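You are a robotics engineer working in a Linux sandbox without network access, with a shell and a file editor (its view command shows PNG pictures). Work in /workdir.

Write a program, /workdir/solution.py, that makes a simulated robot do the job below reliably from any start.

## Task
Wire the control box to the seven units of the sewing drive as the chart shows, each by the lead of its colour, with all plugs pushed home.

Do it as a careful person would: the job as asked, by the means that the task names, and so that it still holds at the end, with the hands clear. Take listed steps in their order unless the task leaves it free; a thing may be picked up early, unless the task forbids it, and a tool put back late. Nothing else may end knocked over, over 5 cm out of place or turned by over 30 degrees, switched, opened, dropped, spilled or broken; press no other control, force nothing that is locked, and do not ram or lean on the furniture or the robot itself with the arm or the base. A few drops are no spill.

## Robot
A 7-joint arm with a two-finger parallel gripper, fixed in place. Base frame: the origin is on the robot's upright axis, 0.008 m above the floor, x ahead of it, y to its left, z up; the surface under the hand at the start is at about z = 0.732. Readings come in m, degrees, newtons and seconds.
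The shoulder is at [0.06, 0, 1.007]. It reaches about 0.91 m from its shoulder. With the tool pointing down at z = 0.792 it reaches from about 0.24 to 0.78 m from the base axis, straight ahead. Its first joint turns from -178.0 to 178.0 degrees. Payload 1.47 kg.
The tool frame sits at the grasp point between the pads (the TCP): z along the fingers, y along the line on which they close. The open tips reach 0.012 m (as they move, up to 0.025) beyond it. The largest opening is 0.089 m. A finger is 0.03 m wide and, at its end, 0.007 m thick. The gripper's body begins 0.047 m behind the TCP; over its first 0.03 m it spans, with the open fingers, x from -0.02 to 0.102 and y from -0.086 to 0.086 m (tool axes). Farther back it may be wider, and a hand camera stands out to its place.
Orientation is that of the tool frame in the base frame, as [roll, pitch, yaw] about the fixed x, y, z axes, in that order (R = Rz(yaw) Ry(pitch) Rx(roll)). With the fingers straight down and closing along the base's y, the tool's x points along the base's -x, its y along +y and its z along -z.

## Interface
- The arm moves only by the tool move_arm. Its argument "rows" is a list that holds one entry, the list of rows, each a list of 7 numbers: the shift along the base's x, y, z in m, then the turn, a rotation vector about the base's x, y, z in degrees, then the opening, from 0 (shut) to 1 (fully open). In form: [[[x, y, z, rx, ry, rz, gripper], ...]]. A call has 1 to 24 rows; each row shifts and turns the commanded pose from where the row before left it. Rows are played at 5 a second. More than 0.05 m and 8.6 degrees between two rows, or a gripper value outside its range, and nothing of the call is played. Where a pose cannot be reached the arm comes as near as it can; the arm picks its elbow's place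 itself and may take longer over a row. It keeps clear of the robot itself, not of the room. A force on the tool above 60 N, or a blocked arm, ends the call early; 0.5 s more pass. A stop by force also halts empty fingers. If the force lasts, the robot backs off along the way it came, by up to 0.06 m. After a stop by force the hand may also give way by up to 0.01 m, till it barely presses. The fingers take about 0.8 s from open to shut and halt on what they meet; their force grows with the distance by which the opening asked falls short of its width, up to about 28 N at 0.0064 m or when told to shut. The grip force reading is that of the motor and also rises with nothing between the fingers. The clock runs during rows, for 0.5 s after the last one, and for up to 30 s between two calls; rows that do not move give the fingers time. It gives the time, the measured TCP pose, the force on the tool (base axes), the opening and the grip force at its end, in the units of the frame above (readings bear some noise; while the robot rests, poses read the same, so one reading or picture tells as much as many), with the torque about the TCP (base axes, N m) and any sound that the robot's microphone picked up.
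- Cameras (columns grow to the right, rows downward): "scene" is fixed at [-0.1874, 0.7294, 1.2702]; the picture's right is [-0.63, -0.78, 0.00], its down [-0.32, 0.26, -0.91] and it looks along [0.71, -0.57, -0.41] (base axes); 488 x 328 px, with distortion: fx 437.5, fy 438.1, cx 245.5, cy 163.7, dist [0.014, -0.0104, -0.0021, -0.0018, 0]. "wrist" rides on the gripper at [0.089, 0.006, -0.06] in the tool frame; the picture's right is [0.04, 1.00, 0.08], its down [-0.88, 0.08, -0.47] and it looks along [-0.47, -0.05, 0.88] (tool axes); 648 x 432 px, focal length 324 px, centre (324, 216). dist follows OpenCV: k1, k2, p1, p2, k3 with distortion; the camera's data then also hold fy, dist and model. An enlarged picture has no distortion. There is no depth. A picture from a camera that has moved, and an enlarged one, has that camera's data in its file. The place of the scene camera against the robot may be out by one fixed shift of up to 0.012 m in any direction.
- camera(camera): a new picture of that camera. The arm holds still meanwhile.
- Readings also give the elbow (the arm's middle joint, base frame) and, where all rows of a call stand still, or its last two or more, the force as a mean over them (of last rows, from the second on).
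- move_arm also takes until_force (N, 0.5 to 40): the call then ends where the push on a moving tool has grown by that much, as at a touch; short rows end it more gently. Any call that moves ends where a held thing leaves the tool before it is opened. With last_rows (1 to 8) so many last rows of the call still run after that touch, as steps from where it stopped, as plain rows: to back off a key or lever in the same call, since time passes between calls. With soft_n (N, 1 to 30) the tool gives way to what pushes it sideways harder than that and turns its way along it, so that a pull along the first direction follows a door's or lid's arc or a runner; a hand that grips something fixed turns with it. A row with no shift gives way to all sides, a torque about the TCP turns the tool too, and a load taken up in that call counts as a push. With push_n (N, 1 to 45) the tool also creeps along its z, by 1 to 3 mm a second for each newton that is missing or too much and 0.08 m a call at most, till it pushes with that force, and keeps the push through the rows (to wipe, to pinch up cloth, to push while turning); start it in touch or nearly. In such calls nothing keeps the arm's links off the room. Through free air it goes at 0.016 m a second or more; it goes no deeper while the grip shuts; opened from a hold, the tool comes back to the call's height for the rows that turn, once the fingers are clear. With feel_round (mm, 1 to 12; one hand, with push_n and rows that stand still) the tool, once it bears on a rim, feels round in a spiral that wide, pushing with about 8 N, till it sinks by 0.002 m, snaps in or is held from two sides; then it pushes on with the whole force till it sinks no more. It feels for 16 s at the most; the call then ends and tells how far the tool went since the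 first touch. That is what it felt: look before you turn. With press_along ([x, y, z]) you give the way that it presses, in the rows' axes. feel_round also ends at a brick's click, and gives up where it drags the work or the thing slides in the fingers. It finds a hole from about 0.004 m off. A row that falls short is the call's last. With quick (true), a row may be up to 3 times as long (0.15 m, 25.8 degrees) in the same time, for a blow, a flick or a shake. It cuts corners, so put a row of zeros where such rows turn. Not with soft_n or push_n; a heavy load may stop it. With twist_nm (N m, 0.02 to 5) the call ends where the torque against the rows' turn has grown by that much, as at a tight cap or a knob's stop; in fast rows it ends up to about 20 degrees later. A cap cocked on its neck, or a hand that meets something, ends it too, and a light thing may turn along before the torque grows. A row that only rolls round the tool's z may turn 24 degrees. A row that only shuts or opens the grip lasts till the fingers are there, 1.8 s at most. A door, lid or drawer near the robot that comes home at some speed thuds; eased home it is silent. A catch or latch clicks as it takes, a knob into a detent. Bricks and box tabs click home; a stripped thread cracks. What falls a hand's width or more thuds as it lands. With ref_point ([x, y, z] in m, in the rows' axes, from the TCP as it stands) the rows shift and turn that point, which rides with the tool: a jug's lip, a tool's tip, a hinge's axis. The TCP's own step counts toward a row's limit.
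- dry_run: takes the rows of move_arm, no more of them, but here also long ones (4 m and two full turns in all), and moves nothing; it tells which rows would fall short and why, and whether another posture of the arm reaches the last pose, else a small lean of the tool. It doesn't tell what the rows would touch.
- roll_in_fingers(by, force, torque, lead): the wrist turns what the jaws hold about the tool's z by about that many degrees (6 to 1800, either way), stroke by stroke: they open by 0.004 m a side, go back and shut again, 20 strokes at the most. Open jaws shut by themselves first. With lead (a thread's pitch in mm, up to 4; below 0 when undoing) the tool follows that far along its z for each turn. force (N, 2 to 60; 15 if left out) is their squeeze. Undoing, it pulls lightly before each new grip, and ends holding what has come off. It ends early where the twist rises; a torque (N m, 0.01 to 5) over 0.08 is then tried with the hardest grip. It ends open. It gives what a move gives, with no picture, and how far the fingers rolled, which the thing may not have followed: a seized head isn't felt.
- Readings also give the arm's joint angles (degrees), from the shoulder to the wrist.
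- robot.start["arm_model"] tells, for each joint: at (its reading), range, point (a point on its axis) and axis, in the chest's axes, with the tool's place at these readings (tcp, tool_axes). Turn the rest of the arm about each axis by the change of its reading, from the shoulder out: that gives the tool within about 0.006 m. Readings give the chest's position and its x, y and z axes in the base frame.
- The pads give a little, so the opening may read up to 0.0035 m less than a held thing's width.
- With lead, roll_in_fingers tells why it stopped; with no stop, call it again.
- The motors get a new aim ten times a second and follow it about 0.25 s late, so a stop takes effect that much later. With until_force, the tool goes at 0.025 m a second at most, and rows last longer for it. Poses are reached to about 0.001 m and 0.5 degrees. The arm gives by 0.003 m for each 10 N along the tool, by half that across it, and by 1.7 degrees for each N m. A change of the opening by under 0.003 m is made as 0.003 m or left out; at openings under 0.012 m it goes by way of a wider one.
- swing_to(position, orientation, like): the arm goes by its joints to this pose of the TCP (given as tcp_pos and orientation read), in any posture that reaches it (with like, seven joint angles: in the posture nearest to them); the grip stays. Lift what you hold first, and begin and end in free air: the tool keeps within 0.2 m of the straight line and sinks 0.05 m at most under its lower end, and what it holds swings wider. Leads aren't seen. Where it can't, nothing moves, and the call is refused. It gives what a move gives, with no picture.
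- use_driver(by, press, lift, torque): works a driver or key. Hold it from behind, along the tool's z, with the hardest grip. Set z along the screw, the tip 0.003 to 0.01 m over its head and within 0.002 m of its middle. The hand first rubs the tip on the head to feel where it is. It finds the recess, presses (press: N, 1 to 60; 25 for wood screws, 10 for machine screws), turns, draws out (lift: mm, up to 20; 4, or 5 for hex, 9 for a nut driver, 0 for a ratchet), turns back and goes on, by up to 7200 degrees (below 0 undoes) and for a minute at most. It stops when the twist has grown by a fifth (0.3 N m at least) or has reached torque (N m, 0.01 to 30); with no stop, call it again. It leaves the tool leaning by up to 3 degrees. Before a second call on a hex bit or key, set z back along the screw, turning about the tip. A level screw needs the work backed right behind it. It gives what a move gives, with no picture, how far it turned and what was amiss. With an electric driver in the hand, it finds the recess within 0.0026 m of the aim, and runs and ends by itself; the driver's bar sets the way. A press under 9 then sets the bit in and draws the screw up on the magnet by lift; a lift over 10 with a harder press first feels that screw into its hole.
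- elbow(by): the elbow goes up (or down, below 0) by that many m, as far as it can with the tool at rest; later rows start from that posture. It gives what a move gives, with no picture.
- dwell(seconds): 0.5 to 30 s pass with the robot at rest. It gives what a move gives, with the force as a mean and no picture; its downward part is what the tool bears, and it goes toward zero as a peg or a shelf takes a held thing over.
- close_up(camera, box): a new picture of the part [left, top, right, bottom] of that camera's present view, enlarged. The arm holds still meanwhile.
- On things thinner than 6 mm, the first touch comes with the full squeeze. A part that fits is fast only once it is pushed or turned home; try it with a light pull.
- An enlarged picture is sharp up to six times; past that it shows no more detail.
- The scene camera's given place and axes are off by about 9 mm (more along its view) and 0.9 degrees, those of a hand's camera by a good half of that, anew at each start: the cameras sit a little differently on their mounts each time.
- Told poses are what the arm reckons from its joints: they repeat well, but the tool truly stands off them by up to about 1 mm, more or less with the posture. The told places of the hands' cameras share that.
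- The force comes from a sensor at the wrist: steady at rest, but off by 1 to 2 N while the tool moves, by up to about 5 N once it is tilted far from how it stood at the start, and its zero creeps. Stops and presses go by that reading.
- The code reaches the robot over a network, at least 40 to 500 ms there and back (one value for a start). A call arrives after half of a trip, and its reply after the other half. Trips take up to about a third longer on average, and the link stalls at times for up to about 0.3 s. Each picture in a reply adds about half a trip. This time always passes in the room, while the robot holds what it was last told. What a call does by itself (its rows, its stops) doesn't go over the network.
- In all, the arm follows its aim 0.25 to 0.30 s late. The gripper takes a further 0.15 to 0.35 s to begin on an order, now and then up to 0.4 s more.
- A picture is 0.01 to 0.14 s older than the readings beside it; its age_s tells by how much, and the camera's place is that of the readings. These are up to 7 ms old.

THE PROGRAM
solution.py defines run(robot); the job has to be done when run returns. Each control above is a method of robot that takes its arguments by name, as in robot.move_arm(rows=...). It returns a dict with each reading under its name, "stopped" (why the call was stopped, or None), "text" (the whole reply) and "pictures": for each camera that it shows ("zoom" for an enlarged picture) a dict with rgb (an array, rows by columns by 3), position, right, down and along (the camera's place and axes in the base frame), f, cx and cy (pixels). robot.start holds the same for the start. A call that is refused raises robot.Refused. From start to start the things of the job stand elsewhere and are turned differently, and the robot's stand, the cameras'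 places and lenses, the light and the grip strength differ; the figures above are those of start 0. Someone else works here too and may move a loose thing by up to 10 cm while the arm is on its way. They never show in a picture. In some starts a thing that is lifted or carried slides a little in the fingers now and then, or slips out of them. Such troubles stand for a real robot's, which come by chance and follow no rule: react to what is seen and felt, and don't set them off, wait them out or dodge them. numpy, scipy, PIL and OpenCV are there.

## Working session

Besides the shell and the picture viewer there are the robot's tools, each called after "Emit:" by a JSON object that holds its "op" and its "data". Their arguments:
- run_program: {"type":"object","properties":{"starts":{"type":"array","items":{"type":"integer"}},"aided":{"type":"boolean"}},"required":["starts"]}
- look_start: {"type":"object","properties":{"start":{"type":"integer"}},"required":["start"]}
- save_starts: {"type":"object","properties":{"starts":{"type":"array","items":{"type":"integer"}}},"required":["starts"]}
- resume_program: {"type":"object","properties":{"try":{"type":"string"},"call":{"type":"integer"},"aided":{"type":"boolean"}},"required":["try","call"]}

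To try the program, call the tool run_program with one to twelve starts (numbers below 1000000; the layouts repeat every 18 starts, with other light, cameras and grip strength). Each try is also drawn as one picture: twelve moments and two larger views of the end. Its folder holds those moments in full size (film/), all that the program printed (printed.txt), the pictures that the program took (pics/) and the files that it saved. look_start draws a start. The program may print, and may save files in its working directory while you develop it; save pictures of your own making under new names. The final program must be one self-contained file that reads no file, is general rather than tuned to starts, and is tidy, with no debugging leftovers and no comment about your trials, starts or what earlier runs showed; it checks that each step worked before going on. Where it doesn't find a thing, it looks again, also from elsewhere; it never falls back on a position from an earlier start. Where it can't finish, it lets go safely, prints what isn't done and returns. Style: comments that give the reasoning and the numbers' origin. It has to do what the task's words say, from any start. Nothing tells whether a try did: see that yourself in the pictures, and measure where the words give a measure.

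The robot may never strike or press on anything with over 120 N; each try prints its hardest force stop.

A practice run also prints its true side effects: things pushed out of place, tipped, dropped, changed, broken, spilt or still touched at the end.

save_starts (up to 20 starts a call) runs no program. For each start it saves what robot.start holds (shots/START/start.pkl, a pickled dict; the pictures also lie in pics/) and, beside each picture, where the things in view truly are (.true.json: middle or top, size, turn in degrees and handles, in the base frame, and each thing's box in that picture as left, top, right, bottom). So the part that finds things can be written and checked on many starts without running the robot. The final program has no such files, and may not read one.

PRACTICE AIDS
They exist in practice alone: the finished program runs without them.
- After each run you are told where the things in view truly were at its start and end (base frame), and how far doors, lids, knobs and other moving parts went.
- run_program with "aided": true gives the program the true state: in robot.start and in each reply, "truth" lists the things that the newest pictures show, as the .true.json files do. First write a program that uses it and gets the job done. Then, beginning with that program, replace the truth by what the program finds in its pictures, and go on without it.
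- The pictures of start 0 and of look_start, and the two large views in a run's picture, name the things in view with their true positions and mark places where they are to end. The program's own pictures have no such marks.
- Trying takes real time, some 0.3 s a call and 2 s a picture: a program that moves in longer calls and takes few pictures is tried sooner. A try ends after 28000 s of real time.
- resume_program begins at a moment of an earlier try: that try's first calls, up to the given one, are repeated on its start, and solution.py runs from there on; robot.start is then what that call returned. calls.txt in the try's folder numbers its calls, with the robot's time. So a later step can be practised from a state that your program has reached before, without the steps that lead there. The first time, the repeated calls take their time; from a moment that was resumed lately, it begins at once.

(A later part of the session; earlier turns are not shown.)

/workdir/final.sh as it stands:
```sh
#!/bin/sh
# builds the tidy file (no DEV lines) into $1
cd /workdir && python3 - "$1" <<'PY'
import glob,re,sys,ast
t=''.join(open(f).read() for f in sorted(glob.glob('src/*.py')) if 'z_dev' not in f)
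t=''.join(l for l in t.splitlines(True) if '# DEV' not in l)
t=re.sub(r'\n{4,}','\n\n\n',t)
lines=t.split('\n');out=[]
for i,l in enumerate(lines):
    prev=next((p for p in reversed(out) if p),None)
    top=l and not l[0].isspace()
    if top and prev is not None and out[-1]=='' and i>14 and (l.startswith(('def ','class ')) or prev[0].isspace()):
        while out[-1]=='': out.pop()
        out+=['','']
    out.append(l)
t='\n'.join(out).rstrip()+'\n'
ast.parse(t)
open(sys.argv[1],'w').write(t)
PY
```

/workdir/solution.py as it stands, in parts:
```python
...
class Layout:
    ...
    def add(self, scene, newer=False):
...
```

```bash
cd /workdir; cat src/h_job.py
```

```text
class Job:
    def __init__(self, robot):
        self.arm = Arm(robot)
        self.sockets, self.loose = [], {}
        self.mistaken, self.failed = [], []   # things that were no plugs after all, and grasps that came to nothing
        self.bench = self.hand = self.palette = self.layout = self.scenes = None

    # Looking

    def overview(self):
        """Pictures from straight above that cover the bench, taken from the end that the hand is nearer to."""
        above = np.array([*self.arm.aim[:2], max(self.arm.aim[2], self.bench.origin[2] + 0.16)])
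        self.arm.travel(self.arm.within_reach(above, hand_axes(self.arm.side), 0.02), lean=UPRIGHT)
        self.arm.opening = FULL_OPENING   # out of the camera's way
        way = 1 if self.bench.locate(self.arm.aim)[0] > 0 else -1
        views = []
        for left in (0.33, 0.0, -0.33):
            self.arm.aim_camera(self.bench.at(way * left, 0.16, 0), 0.37, 0, 2)
            views.append(self.arm.look())
        return views

    def plugs_in(self, scene, socket):
        """The plugs of a socket's lead in a picture, but for any that is in a socket."""
        plugs = scene.plugs(socket.colour, socket.kind)
        for other in self.sockets:
            if (other.filled or other.half_in) and other.colour == socket.colour:
                body = other.place - self.bench.inward * 0.016
                seen_at = scene.view.on_plane(scene.view.pixel(body), self.bench.at(0, 0, 0.006))
                plugs = [plug for plug in plugs if np.linalg.norm(plug.middle - seen_at) > 0.025]
        return plugs

    def look_at(self, socket):
        self.arm.aim_camera(socket.place - self.bench.inward * 0.06, 0.3, 0, 10)
        return Scene(self.arm.look(), self.bench, self.palette)

    def check_seated(self, socket):
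        """Whether a plug is in the socket, and how far: a tug on a cord may have pulled it out again."""
        middle = socket.place - self.bench.inward * 0.014 * self.bench.size
        home = Plug(socket.colour, socket.kind, self.bench.size).at(middle, self.bench.facing)
        scenes, socket.half_in = [scene for scene in self.scenes if scene.view.shows(socket.place, 5)], None
        if not (scenes or not self.open_sockets() or socket.misses and not socket.filled):
            return
        for last_look in (not scenes, True):
            if last_look:
                scenes.append(self.look_at(socket))
            # It is placed with a regard for cords that lie over it, but scored by its own colour alone.
            alongs, asides = np.arange(-0.012, 0.0031, 0.0005), np.linspace(-0.002, 0.002, 9)
            fits = [scene.fit(home, (-2, 0, 2), alongs, asides, overlaid=True) for scene in scenes]
            fits = [scene.fit(plug, [0], [0], [0]) for scene, plug in zip(scenes, fits)]
            log("seated" if socket.filled else "seatedno", socket.name, socket.colour, [(round(f.score, 2), round(float((f.middle - home.middle) @ home.ahead) * 1e3, 1)) for f in fits])  # DEV
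            # A plug scores over 0.6 and an empty socket under 0.25. These pictures place a plug to within 2 mm.
            gap = min(((home.middle - plug.middle) @ home.ahead for plug in fits if plug.score > 0.42), default=np.inf)
            # The white cord across its front makes it seem to stand out, so it is trusted further after each new push.
            if socket.filled and gap < 0.0035 * (1 + socket.doubts):
                return
            if last_look or not socket.filled:
                break
        if socket.filled: log("UNSEATED", socket.name)  # DEV
        socket.filled, socket.doubts = False, socket.doubts + socket.filled
        if gap < np.inf and max(plug.score for plug in fits) > 0.55 and socket.waits < 3 and not socket.empty:
            socket.half_in = home.at(home.middle - home.ahead * gap, home.pointing)

    def is_mistaken(self, plug):
        return any(p.colour == plug.colour and np.linalg.norm(p.middle - plug.middle) < 0.012 for p in self.mistaken)

    def take_stock(self, views):
        self.scenes = [Scene(view, self.bench, self.palette) for view in views]
        self.layout, self.loose = Layout(self.bench), {}
        for scene in self.scenes:
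            self.layout.add(scene)
        for socket in self.sockets:
            self.check_seated(socket)
        self.bench.plugged = [self.bench.locate(s.place)[0] for s in self.sockets if s.filled]
        for colour, socket in {s.colour: s for s in self.open_sockets()}.items():
            kept, wanted = [], len(self.open_sockets(colour))
            for plug in sorted((p for scene in self.scenes for p in self.plugs_in(scene, socket)), key=lambda p: -p.score):
                distinct = all(np.linalg.norm(plug.middle - p.middle) > 0.02 for p in kept)
                if plug.score > 0.55 and distinct and not self.is_mistaken(plug):
                    kept.append(plug)
            if len(kept) < wanted:
                # A plug that is in a gap, under other leads or over the edge is where its cord ends.
                end = self.layout.far_end(colour, kept[0].middle if kept else socket.mate.place)
                if end:
                    kept.append(Plug(colour, socket.kind, self.bench.size).at(*end))
            self.loose[colour] = kept[:wanted]
        log("stock", {c: [(*self.bench.locate(p.middle)[:2].round(3).tolist(), round(wrap(p.pointing - self.bench.facing)), round(p.score, 2)) for p in ps] for c, ps in self.loose.items()})  # DEV

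    def look_closely(self, colour_socket, middle, side):
        """The plug near a place, from a hand's width above it. None if there is none."""
        # The camera stands 0.089 from the hand's axis. It should look down steeply, and not from behind the faces.
        left, out, _ = self.bench.locate(middle - heading(side) * 0.035)
        target = self.bench.at(left, max(out, 0.05, 0.082 * heading(side) @ self.bench.inward), 0)
        twist = np.clip(wrap(side - bearing(target)), -165, 165)
        side = bearing(target) + twist
        for tilt in range(0, 41, 10):   # leaning outward lengthens the reach
            lean = heading(-90 - twist) * tilt
            axes = hand_axes(side, lean)
            place = target + axes[:, 2] * 0.135 / axes[2, 2]
            if self.arm.spare_reach(place, axes) > 0.005:
                break
        self.arm.travel(self.arm.within_reach(place, axes), side, lean, 0.02)
        for zoom in (2.4, 1.3):
            scene = Scene(self.arm.look(middle, zoom), self.bench, self.palette)
            self.layout.add(scene, newer=True)
            plugs = [plug for plug in self.plugs_in(scene, colour_socket) if plug.score > 0.45]
            log("close", colour_socket.colour, [(self.bench.locate(p.middle).round(4).tolist(), round(wrap(p.pointing - self.bench.facing)), round(p.score, 2), p.roll) for p in plugs])  # DEV
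            if plugs:
                return max(plugs, key=lambda plug: plug.score - 3 * np.linalg.norm(plug.middle - middle))
        return None

    def feel_bench(self):
        """The bench's height, by a touch on a bare patch."""
        left, out, _ = np.moveaxis(self.bench.locate(self.layout.grid), -1, 0)
        merit = np.minimum(self.layout.room(), 0.035) - 0.02 * np.abs(left) - 0.05 * np.abs(out - 0.14)
        merit -= np.abs(out - 0.18) > 0.1   # well away from the faces and from the edge
        spot = self.layout.grid[np.unravel_index(merit.argmax(), merit.shape)]
        self.arm.travel(spot + UP * 0.06, self.bench.facing, UPRIGHT, 0.018)
        self.arm.move(spot + UP * 0.036)
        if self.arm.move(spot + UP * 0.005, until_force=3):
            raise Trouble("the bench is not where the pictures put it")
        self.arm.ease()
        top = self.arm.place[2] - TIP - 0.0006
        log("bench felt", top - self.bench.origin[2])  # DEV
        self.arm.shift(UP * 0.06)
        return top

    # Choosing

    def open_sockets(self, colour=None):
        return [s for s in self.sockets if not s.filled and colour in (None, s.colour)]

    def wired_ports(self):
        """The ports whose leads are in at both ends."""
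        return [s for s in self.sockets[::2] if s.filled and s.mate.filled]

    def pinned(self, socket, cords):
        """Whether this socket's lead lies under a loose one that belongs far away.

        Lifted first, it would link with that one, and two linked loops span only about 0.4 from middle to middle.
        """
        far = {s.colour for s in self.open_sockets()
               if np.linalg.norm(s.place + s.mate.place - socket.place - socket.mate.place) / 2 > 0.405 * self.bench.size}
        return any(self.layout.lies_under(socket.colour, colour, cords) for colour in far)

    def snares(self, socket):
        """How deep each place lies in the loops of plugged leads that can stretch neither to this socket nor to its mate.

        A plug that is lifted out of such a loop threads it, and is then held back by it.
        """
        ends = np.array([socket.place, socket.mate.place])
        far = [s for s in self.wired_ports()
               if sum(np.linalg.norm(ends - end.place, axis=1) for end in (s, s.mate)).min() > SLACK * self.bench.size]
        return np.max([np.full(self.layout.detail.shape, -1.0)] + [self.layout.depth_in_loop(s) for s in far], 0)

    def snared(self, plug, socket):
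        """Whether the plug's half of the cord runs into such a loop, or lies against it."""
        cord = [plug.middle - plug.ahead * 0.02] + [point for point, _, _ in self.layout.follow(plug)[:HALF_TRAIL]]
        return self.snares(socket)[self.layout.cells(np.array(cord))].max() > -0.007

    def end_cost(self, plug, socket, other):
        """What speaks against beginning a lead with this plug, rather than with the other."""
        sleeve = socket.place - self.bench.inward * 0.045
        push = np.linalg.norm(other.middle - plug.middle) - np.linalg.norm(other.middle - socket.place)
        cost = 0.05 * max(push, -0.3 * push) + 0.05 * self.snared(plug, socket)
        if self.bench.locate(other.middle)[1] > self.bench.depth - 0.005:
            return cost - 0.3   # a lead that hangs over the edge is made fast before it can slide off
        # If the cord stays straight, it may shove the other plug off the bench.
        shoved = sleeve + unit(other.middle - sleeve) * (LEAD - 0.07)
        return cost + 0.5 * np.clip(self.bench.locate(shoved)[1] - self.bench.depth, 0, 0.15)

    def choose(self):
        """The next plug and its socket.

        Leads near the faces go first, before cords hang over them. A lead's left end goes to its left
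        socket, and of the two ends the one goes first that shoves the other less: the cords are stiff.
        """
        options = []
        cords = {colour: np.reshape([point for plug in plugs for point, _, _ in self.layout.follow(plug)], (-1, 3))
                 for colour, plugs in self.loose.items()}
        for colour, plugs in self.loose.items():
            sockets = sorted(self.open_sockets(colour), key=lambda s: s.place @ self.bench.left)
            plugs = sorted(plugs, key=lambda p: (p.middle + 0.03 * p.ahead) @ self.bench.left)
            if len(plugs) == 1 and len(sockets) == 2:
                sockets = [sockets[int(plugs[0].ahead @ self.bench.left > 0)]]
            rank = min((self.bench.locate(p.middle)[1] for p in plugs), default=0) + 0.25 * self.pinned(sockets[0], cords)
            for plug, socket in zip(plugs, sockets):
                cost = rank + 0.1 * self.bench.locate(plug.middle)[1] - 0.1 * socket.mate.filled
                cost += 0.1 * socket.waits + 0.01 * socket.misses
                cost += sum(self.end_cost(plug, socket, other) for other in plugs if other is not plug)
                if len(sockets) == 2:
                    # A socket that is only reached by way of its mate goes first of all, while there is room beside that.
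                    cost += bool(pitch_for(self.arm, self.bench, socket)) - bool(pitch_for(self.arm, self.bench, socket.mate))
                if socket.misses < 12:
                    options.append((cost, plug, socket))
        return min(options, key=lambda option: option[0])[1:] if options else (None, None)

    # Making room

    def past_edge(self, colour, places, pointings):
        """How much too near the bench's edge a lead is laid at these places, pointing these ways.

        Its stiff cord runs on straight for about 0.08 and sweeps other leads before it. A wholly loose one would fall.
        """
        others_loose = any(s.colour != colour and not s.mate.filled for s in self.open_sockets())
        out = self.bench.locate(places)[:, 1] + np.maximum(0.04, 0.08 * heading(pointings) @ self.bench.inward)
        return np.maximum(0, out + 0.04 * others_loose - self.bench.depth)

    def spot_merit(self, plug, socket, middles, pointings):
        """How good these places are for a plug to be picked up from."""
        spine = middles[:, None] + np.linspace(-0.028, 0.028, 7)[:, None] * heading(pointings)[:, None]
        _, out, _ = np.moveaxis(self.bench.locate(spine), -1, 0)
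        merit = np.minimum(self.layout.room(plug.colour)[self.layout.cells(spine)].min(1), 0.03)
        if socket.turns:
            # Upright loops in its cord have rolled it, and they go when the lead is stretched. Rolling it by hand needs room.
            ends = [socket.mate.place] if socket.mate.filled else [other.middle for other in self.loose[plug.colour]]
            end = max(ends, key=lambda place: np.linalg.norm(place - plug.middle), default=plug.middle)
            merit += 0.3 * np.minimum(np.linalg.norm(middles - end, axis=1), SLACK + 0.1) + 0.15 * np.minimum(out.min(1), 0.22)
        merit -= np.maximum(0, 0.085 - out.min(1)) + 2 * np.maximum(0, out.max(1) - self.bench.depth + 0.04)
        merit -= self.past_edge(plug.colour, middles, pointings)
        merit -= 0.5 * np.maximum(0, self.snares(socket)[self.layout.cells(spine)].max(1) + 0.02)
        merit -= np.maximum(0, np.linalg.norm((middles - self.arm.shoulder)[:, :2], axis=1) - 0.67)
        merit -= 0.002 * np.maximum(0, np.abs(wrap(pointings - bearing(middles))) - 150)
        return merit

    def within_slack(self, socket, places, length):
        mate = socket.mate
        return np.linalg.norm(places - mate.place, axis=1) < length if mate.filled else np.ones(len(places), bool)

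    def failures_at(self, point, radius):
        return sum(np.linalg.norm((grasp.point - point)[:2]) < radius for grasp in self.failed)

    def relocate(self, grasp, height, *move):
        """Grip a lead and lay it elsewhere (see Hand.set_down). Returns whether it got there."""
        if not self.hand.take(grasp, 0.6 * grasp.width, height) or self.arm.width < grasp.closing + 0.0013:
            self.hand.let_go(grasp.opening, -grasp.way_in)
        elif self.hand.set_down(grasp, *move):
            return True
        self.failed.append(grasp)
        return False

    def move_by_body(self, plug, socket):
        """Lay the plug where the fingers have room. Returns where to look for it, or None if it cannot be had by its body."""
< truncated lines 245-293 >
...merit -= 0.3 * (np.linalg.norm(chains[:, -1] - plug.middle, axis=1) < 0.03)
        # It is a gain to get the plug out from under the leads that cross it or its cord.
        spine = [plug.middle + plug.ahead * along for along in np.arange(0.025, -0.021, -0.005)]
        line = np.array(spine + [point for point, _, _ in trail[:index]])
        crossed = np.cumsum(self.layout.taken(plug.colour)[self.layout.cells(line)])
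        looped = np.cumsum(self.snares(socket)[self.layout.cells(line)] > -0.01)
        merit += np.interp(drawn, 0.005 * np.arange(len(line)), 0.003 * np.minimum(crossed, 10) + 0.002 * looped)
        # A bight that is lifted out of a plugged loop drags that along, on to the plug.
        for inside in (self.layout.depth_in_loop(port) > 0 for port in self.wired_ports()):
            merit -= 0.012 * (inside[self.layout.cells(chain[0])] & ~inside[self.layout.cells(chains[:, 0])])
        merit -= (self.bench.locate(chains[:, 0])[:, 1] < 0.08) | ~self.within_slack(socket, chains[:, 0], SLACK - 0.005 * index)
        merit -= self.past_edge(plug.colour, chains[:, 0], trail[index][1] + turns) > 0
        merit -= np.linalg.norm((chains[:, 0] - self.arm.shoulder)[:, :2], axis=1) > 0.68
        # The rest of the cord is stiff enough to shove the other plug about, and a plug in a gap only comes straight out.
        shove = -shifts @ heading(trail[min(index + 10, len(trail) - 1)][1])
        merit -= (0.05 if socket.mate.filled else 0.2) * np.maximum(0, shove)
        if self.bench.locate(plug.shoulder + plug.ahead * plug.pin)[1] < 0 and plug.ahead @ self.bench.inward > 0.5:
            merit -= np.abs(shifts @ self.bench.left)
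        best = merit.argmax()
        return merit[best], shifts[best], turns[best], (chains[best, -1], pointings[best])

    def cord_grasps(self, trail, socket):
        """The grasps along a cord, the best first, each with its cost and its number on the trail."""
        snares, options = self.snares(socket), []
        depths = [snares[self.layout.cells(point)] for point, _, _ in trail]
        for index in range(4, len(trail), 2):
            point, way, seen = trail[index]
            point = np.array([*point[:2], self.bench.origin[2] + CORD / 2])
            grasps = (Grasp(self.bench, point, way + back, CORD + 0.003, 0, roll)
                      for _, roll in attitudes((0,), 12) for back in (0, 180))
            grasp = next((g for g in grasps if seen and g.possible(self.arm)), None)
            if grasp:
                cost = 3e-4 * index + 1e-3 * abs(grasp.roll) + 4e-4 * grasp.clutter(self.layout, socket.colour)
                cost += 0.05 * self.failures_at(point, 0.025) + 0.5 * max(0, max(depths[index:max(index + 1, HALF_TRAIL)]) + 0.04)
                # Toward a socket the cord rises off the bench, and is not where it seems to be.
                options.append((cost + 0.004 * max(0, index - 60) * socket.mate.filled, index, grasp))
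        return sorted(options)

    def move_by_cord(self, plug, socket):
        """Draw the plug into the open by its cord. Returns where to look for it, or None if the cord cannot be had."""
        trail = self.layout.follow(plug)
        pulls = [(*self.best_pull(plug, socket, trail, index), cost, grasp)
                 for cost, index, grasp in self.cord_grasps(trail, socket)[:8]]
        pulls = [pull for pull in pulls if pull[0] > -0.9]
        if not pulls:
            return None
        merit, shift, turn_by, end, cost, grasp = max(pulls, key=lambda pull: pull[0] - pull[4])
        twist = wrap(grasp.side - bearing(grasp.place))
        turn_by = np.clip(turn_by, -150 - twist, 150 - twist)
        log("by cord", self.bench.locate(grasp.point), shift @ self.bench.basis.T, self.bench.locate(end[0]), turn_by, merit, cost)  # DEV
        return end if self.relocate(grasp, 0.0, grasp.point, shift, turn_by) else (plug.middle, plug.pointing)

    def haul_in(self, plug, socket):
        """Fetch up a plug that hangs over the edge from its mate's socket. Returns where to look for it; None if it doesn't hang.

        The cord is raised into a steep gable, which draws the plug on to the bench. Laid over to one side,
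        it is too bowed to push the plug off again.
        """
        bench = self.bench
        if plug.score or not socket.mate.filled or bench.locate(plug.middle + plug.ahead * 0.09)[1] < bench.depth:
            return None
        options = self.cord_grasps(self.layout.follow(plug)[:20], socket)
        if not options:
            return None
        grasp, sleeve = options[0][2], socket.mate.place - bench.inward * 0.045 - UP * bench.socket_height
        along, aside = unit(grasp.point - sleeve), unit(socket.mate.place - socket.place)
        beyond = max(0.08, LEAD - 0.08 - np.linalg.norm(grasp.point - sleeve))   # less a plug, and what the bends take up
        goal = sleeve + along * min((bench.depth - 0.145) / abs(along @ bench.inward), 0.3)
        foot = goal - along * 0.42 * beyond
        end = foot + unit(aside - along * (aside @ along)) * 0.8 * beyond
        end = self.arm.within_reach(end - bench.inward * max(0, 0.11 - bench.locate(end)[1]), grasp.axes, 0.02)
        log("by haul", bench.locate(grasp.point), bench.locate(goal), bench.locate(end), beyond)  # DEV
        self.relocate(grasp, 0.0, grasp.point, end - grasp.point, 0.0, foot + UP * 0.9 * beyond - grasp.point)
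        return goal, bearing(goal - end)

    def covered(self, plug):
        """The area in square millimetres of other leads that lie over the plug."""
        along, aside = np.arange(-plug.length / 2 - 0.006, plug.length / 2 + plug.pin, 0.001), np.arange(-0.003, 0.0031, 0.001)
        cells = self.layout.cells(plug.middle + along[:, None, None] * plug.ahead + aside[:, None] * plug.across)
        other = sum(layer[cells] * (along[:, None] < plug.length / 2 - 0.002 if name == "white" else 1)
                    for name, layer in self.layout.maps.items() if name != plug.colour)
        return int(np.sum(other > 0.5))

    def station_for(self, socket):
        """The socket itself or, if it is out of reach for a grip taken on the bench, a free one of its kind."""
        return next((s for s in (socket, socket.mate, *self.sockets)
                     if s.kind == socket.kind and not s.filled and pitch_for(self.arm, self.bench, s)), None)

    def grasp_for(self, plug, socket, least_pitch):
        """The grasp for plugging in, or None if there is no room for it."""
        options = attitudes({least_pitch, max(least_pitch, 17)}, 0 if plug.kind == "flat" else 16)
        if socket.stumbles > 1 and plug.kind != "flat":   # a roll of 12 degrees keeps one finger or the other above a cord
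            options.insert(0, (least_pitch, 12 * (-1) ** socket.stumbles))
        grasps = (plug_grasp(self.bench, plug.laid_flat(), pitch, roll) for pitch, roll in options)
        grasp = next((g for g in grasps if g.possible(self.arm)), None)
        log("plan", least_pitch, plug.roll == 90, grasp and (grasp.pitch, grasp.roll, grasp.clutter(self.layout, plug.colour)), self.covered(plug))  # DEV
        # A cord along a whole finger makes about 130 square millimetres. Mostly it rolls aside, or can be drawn aside.
        return grasp if grasp and grasp.clutter(self.layout, plug.colour) <= 200 + 20 * socket.misses else None

    def roll_for(self, plug, socket):
        """The first and last grasp for rolling a flat plug off its narrow side, or None if there is no room.

        Past 55 degrees the knuckles would meet the bench. In case the cord is twisted, the tries go either way in turn.
        """
        sleeve = plug.middle - plug.ahead * (plug.length / 2 + 0.0175)
        for way in (-1) ** socket.turns * np.array([1, -1]):
            for side, sign in ((plug.pointing, way), (plug.pointing + 180, -way)):
                first = Grasp(self.bench, sleeve, side, 0.009, 0, -24 * sign)
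                last = Grasp(self.bench, sleeve, side, 0.006, 0, 53 * sign)
                clear = first.clutter(self.layout, plug.colour) < 60 + 20 * socket.misses
                if clear and first.possible(self.arm) and last.possible(self.arm):
                    return first, last
        return None

    def find_again(self, plug, socket):
        """A plug that has been moved to about this place: as it is seen from close by, or else where it seems to be."""
        self.take_stock(self.overview())   # its cord has moved too, and has pushed others about
        nearest = min(self.loose[socket.colour], key=lambda p: np.linalg.norm(p.middle - plug.middle), default=None)
        seen = nearest and self.look_closely(socket, nearest.middle, nearest.pointing)
        return seen or self.look_closely(socket, plug.middle, plug.pointing), nearest

    def make_room(self, plug, socket, cord_first):
        """Bring a plug into the open. Returns it where it should lie now, or None if neither it nor its cord can be had."""
        for way in (self.haul_in, *(self.move_by_body, self.move_by_cord)[::-1 if cord_first else 1]):
            moved = way(plug, socket)
            if moved:
                return plug.at(*moved)
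        return None

    def clear_hole(self, socket):
        """Wipe away a cord that leans on the face by the hole, and would keep the plug from going home."""
        scene = min(self.scenes, key=lambda scene: np.linalg.norm(scene.view.place - socket.place))
        for wipes in range(2):
            if wipes or not scene.view.shows(socket.place, 12):
                scene = self.look_at(socket)
            if not scene.cord_at(socket.place):
                break
            self.hand.wipe(socket)

    def wire(self, plug, socket):
        """One attempt at a socket: free the plug if need be, pick it up and plug it in. Returns whether it is home."""
        station = self.station_for(socket)
        if station is None:
            return False
        self.clear_hole(socket)
        seen, fumbles, felt_on_edge = self.look_closely(socket, plug.middle, plug.pointing), 0, False
        for attempt in range(socket.misses, socket.misses + 6):
            if seen is None and plug.score > 0:
                self.mistaken.append(plug)
                return False
            plug = seen or plug
            covered = self.covered(plug) >= 12 + 6 * attempt or attempt < socket.misses + 2 and self.snared(plug, socket)
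            ready = seen and fumbles < 2 and not covered
            on_edge = plug.roll == 90 or felt_on_edge
            socket.turns, felt_on_edge = socket.turns + on_edge, False
            # For a flat plug on its narrow side, the lead is stretched first. Two tries at rolling it follow.
            if ready and on_edge and socket.turns % 3 != 1 and (grasps := self.roll_for(plug, socket)):
                self.hand.roll_over(*grasps)
            elif ready and not on_edge and (grasp := self.grasp_for(plug, socket, pitch_for(self.arm, self.bench, station))):
                # A kink in its own cord goes wherever the plug is laid. A flat plug can be held above that.
                height = 0.8 * CORD * (socket.stumbles > 1 and plug.kind == "flat")
                down = self.hand.take(grasp, height + 0.0025, height)
                socket.stumbles += not down
                plug = plug.laid_flat()
                if down and self.hand.holds_corners(plug):
                    grasp = self.hand.square_up(plug, grasp, station)
                if down and self.hand.holds(plug):
                    return self.hand.plug_in(plug, grasp, socket, station)
                felt_on_edge = plug.kind == "flat" and down and 0.009 < self.arm.width < 0.019
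                self.hand.let_go(grasp.opening + 0.003, -grasp.way_in)
                # A wrong grip is worth a second try on the spot; a place where the fingers do not get down is not.
                fumbles += 0 if felt_on_edge else 2 - down
            else:
                # What lies under other leads is drawn out by its cord. Every third time the other way goes first.
                plug, fumbles = self.make_room(plug, socket, covered != (attempt % 3 == 2)), 0
            seen, plug = self.find_again(plug, socket) if plug else (None, None)
            if not (seen or plug):
                break
        return False

    def prepare(self):
        """Find the sockets, read the chart and measure the bench. Returns pictures of the leads."""
        survey = Survey(self.arm)
        survey.run()
        self.bench = survey.bench
        views = self.overview()
        self.bench.find_edge(views)
        self.palette = Palette(self.bench, views)
        self.take_stock(views)
        depth = self.bench.depth
        survey.adjust(self.feel_bench())
        self.bench, self.sockets = survey.bench, survey.sockets()
        self.bench.depth = depth
        self.hand = Hand(self.arm, self.bench)
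        return [view.correct(self.arm.fix) for view in views]

    def next_step(self, views):
        """See how things stand and work on one socket. Returns False when there is nothing left to try."""
        self.take_stock(views)
        dump(f"stock{self.arm.reading['time']:06.0f}", (views, self.bench, self.palette, [(s.name, s.place, s.colour, s.kind, s.filled) for s in self.sockets]))  # DEV
        if self.arm.reading["time"] > 3000: return False  # DEV
        plug, socket = next(((s.half_in, s) for s in self.sockets if s.half_in), None) or self.choose()
        if plug is None:
            return False
        log("=====", self.arm.reading["time"], socket.name, socket.colour)  # DEV
        self.hand.tug = min(8 + 2 * socket.misses, 14)
        try:
            socket.filled = self.hand.reseat(plug, socket) if socket.half_in else self.wire(plug, socket)
        finally:
            # A socket that was missed steps back till another one is done, which may have made room.
            socket.misses, socket.waits = socket.misses + (not socket.filled), socket.waits + 1
            for other in self.sockets if socket.filled else ():
                other.waits = 0
        return True

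    def run(self):
        views = self.prepare()
        for _ in range(60):
            try:
                if not self.next_step(views or self.overview()):
                    break
            except Caught as caught:
                self.hand.get_clear(*caught.args)
            views = None


def run(robot):
    job = Job(robot)
    try:
        job.run()
    except (Trouble, Caught, robot.Refused) as trouble:
        print("Stopped:", "the hand met something" if isinstance(trouble, Caught) else trouble)
        if job.hand:
            job.arm.note_pose()
            job.hand.get_clear(job.arm.aim, job.arm.side, job.arm.lean)
    if not job.sockets:
        print("Not done: no lead is plugged in.")
    for socket in job.open_sockets():
        print(f"Not done: the {socket.colour} lead is not in {socket.name}.")
```

```bash
cd /workdir; ./final.sh solution.py; cp solution.py final_v13.py; wc solution.py; grep -nE "DEV|log\(|dump\(|truth|pickle|open\(" solution.py; awk 'length>130' solution.py | wc -l; python3 -m pyflakes solution.py 2>&1 | head; python3 - <<'E'
import ast,re,collections
t=open('/workdir/solution.py').read()
tr=ast.parse(t)
names=set()
for n in ast.walk(tr):
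    if isinstance(n,(ast.FunctionDef,ast.ClassDef)): names.add(n.name)
    if isinstance(n,ast.Name) and isinstance(n.ctx,ast.Store): names.add(n.id)
    if isinstance(n,ast.Attribute) and isinstance(n.ctx,ast.Store): names.add(n.attr)
    if isinstance(n,ast.arg): names.add(n.arg)
    if isinstance(n,ast.alias): names.add(n.asname or n.name)
for n in sorted(names):
    if len(re.findall(r'\b'+re.escape(n)+r'\b',t))<2: print('once',n)
E
sed -n 1,110p solution.py
```

```text
  2018  14320 115984 solution.py
464:            picture, shown = np.log(ndimage.median_filter(view.sample(grid), (31, 1, 1)) + 8.0), view.shows(grid, 3)
771:        light = np.log(scaled[..., 2]).astype(np.float32)
1127:        picture = cv2.GaussianBlur(np.log(view.rgb + np.float32(30)), (0, 0), 0.8)
0
python3.13: No module named pyflakes
"""Wire the control box to the seven units of the sewing drive, as its chart shows.

Survey  finds the fourteen sockets and reads the chart. The pins are 3 to 11 mm wide and the hand's camera sits
        several millimetres off its told place, so the camera is first calibrated on the box's own print.
Scene   sorts a picture of the bench by colour and finds the plugs in it; Layout joins the pictures into a map.
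Grasp   tells where the fingers have room on the bench, and Hold how a plug sits between them.
Hand    picks a plug up, looks at it in the fingers, feels for the hole and pushes till the plug snaps home.
Job     looks the bench over before every step, frees plugs that can't be had where they lie, and checks that
        those in their sockets are still home.

Lengths are in metres, angles in degrees and forces in newtons.
"""
import cv2
import numpy as np
from scipy import ndimage
from scipy.optimize import least_squares, linear_sum_assignment
from scipy.sparse.csgraph import dijkstra
from scipy.spatial.transform import Rotation

UP = np.array([0.0, 0.0, 1.0])
UPRIGHT = np.zeros(3)


def unit(v):
    return np.asarray(v, float) / np.linalg.norm(v)


def heading(degrees):
    """The level unit vector with this bearing from the base's x, or one for each of many."""
    angle = np.radians(degrees)
    return np.stack([np.cos(angle), np.sin(angle), 0 * angle], -1)


def bearing(v):
    return np.degrees(np.arctan2(v[..., 1], v[..., 0]))


def wrap(degrees):
    return (degrees + 180.0) % 360.0 - 180.0


def turn(axis, degrees):
    return Rotation.from_rotvec(np.asarray(axis, float) * degrees, degrees=True).as_matrix()


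def hand_axes(side, lean=UPRIGHT):
    """Tool axes with the camera's side (tool x) at this bearing and the fingers down, but for a lean.

    The lean is a rotation vector in degrees, in axes that are turned to that bearing.
    """
    return turn(UP, side) @ turn(lean, 1.0) @ np.diag([1.0, -1.0, -1.0])


def leaning(pitch, roll=0.0):
    """The lean that points the fingers toward the camera's side by `pitch`, then to the left of that by `roll`."""
    return Rotation.from_euler("yx", [-pitch, roll], degrees=True).as_rotvec(degrees=True)


def disc(radius):
    size = 2 * int(round(radius)) + 1
    return cv2.getStructuringElement(cv2.MORPH_ELLIPSE, (size, size))


class View:
    """A picture with its pinhole camera. Pixel centres lie at half numbers."""

    def __init__(self, picture, fix=None):
        self.rgb = picture["rgb"]
        self.f, self.centre = picture["f"], np.array([picture["cx"], picture["cy"]])
        self.size = np.array(self.rgb.shape[1::-1])
        self.told_place = np.array(picture["position"], float)
        told = np.stack([picture[k] for k in ("right", "down", "along")], 1)
        self.told_axes = Rotation.from_matrix(told).as_matrix()
        self.correct(np.zeros(6) if fix is None else fix)

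    def correct(self, fix):
        """Apply the mount's error: a shift and a rotation vector in the camera's own axes."""
        self.place = self.told_place + self.told_axes @ fix[:3]
        self.axes = self.told_axes @ Rotation.from_rotvec(fix[3:]).as_matrix()
        return self

    def pixel(self, points):
        local = (np.asarray(points) - self.place) @ self.axes
        return self.centre + self.f * local[..., :2] / np.maximum(local[..., 2:], 1e-3)

    def shows(self, points, margin=0):
        px = self.pixel(points)
        return np.all((px >= margin) & (px <= self.size - margin), axis=-1)

    def ray(self, pixels):
        flat = (np.asarray(pixels, float) - self.centre) / self.f
        rays = np.concatenate([flat, np.ones_like(flat[..., :1])], -1) @ self.axes.T
        return rays / np.linalg.norm(rays, axis=-1, keepdims=True)

    def on_plane(self, pixels, point, normal=UP):
        rays = self.ray(pixels)
        return self.place + rays * (((point - self.place) @ normal) / (rays @ normal))[..., None]

    def sample(self, points, image=None):
        """The picture (or an image of its size) at a two-dimensional array of points."""
        px = (self.pixel(points) - 0.5).astype(np.float32)
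        image = self.rgb if image is None else image
        return cv2.remap(image, px[..., 0], px[..., 1], cv2.INTER_LINEAR, borderMode=cv2.BORDER_REPLICATE)


FULL_OPENING = 0.0888


class Caught(Exception):
    """A move through what should be free air met something. Its arguments are the pose at which it began."""
```

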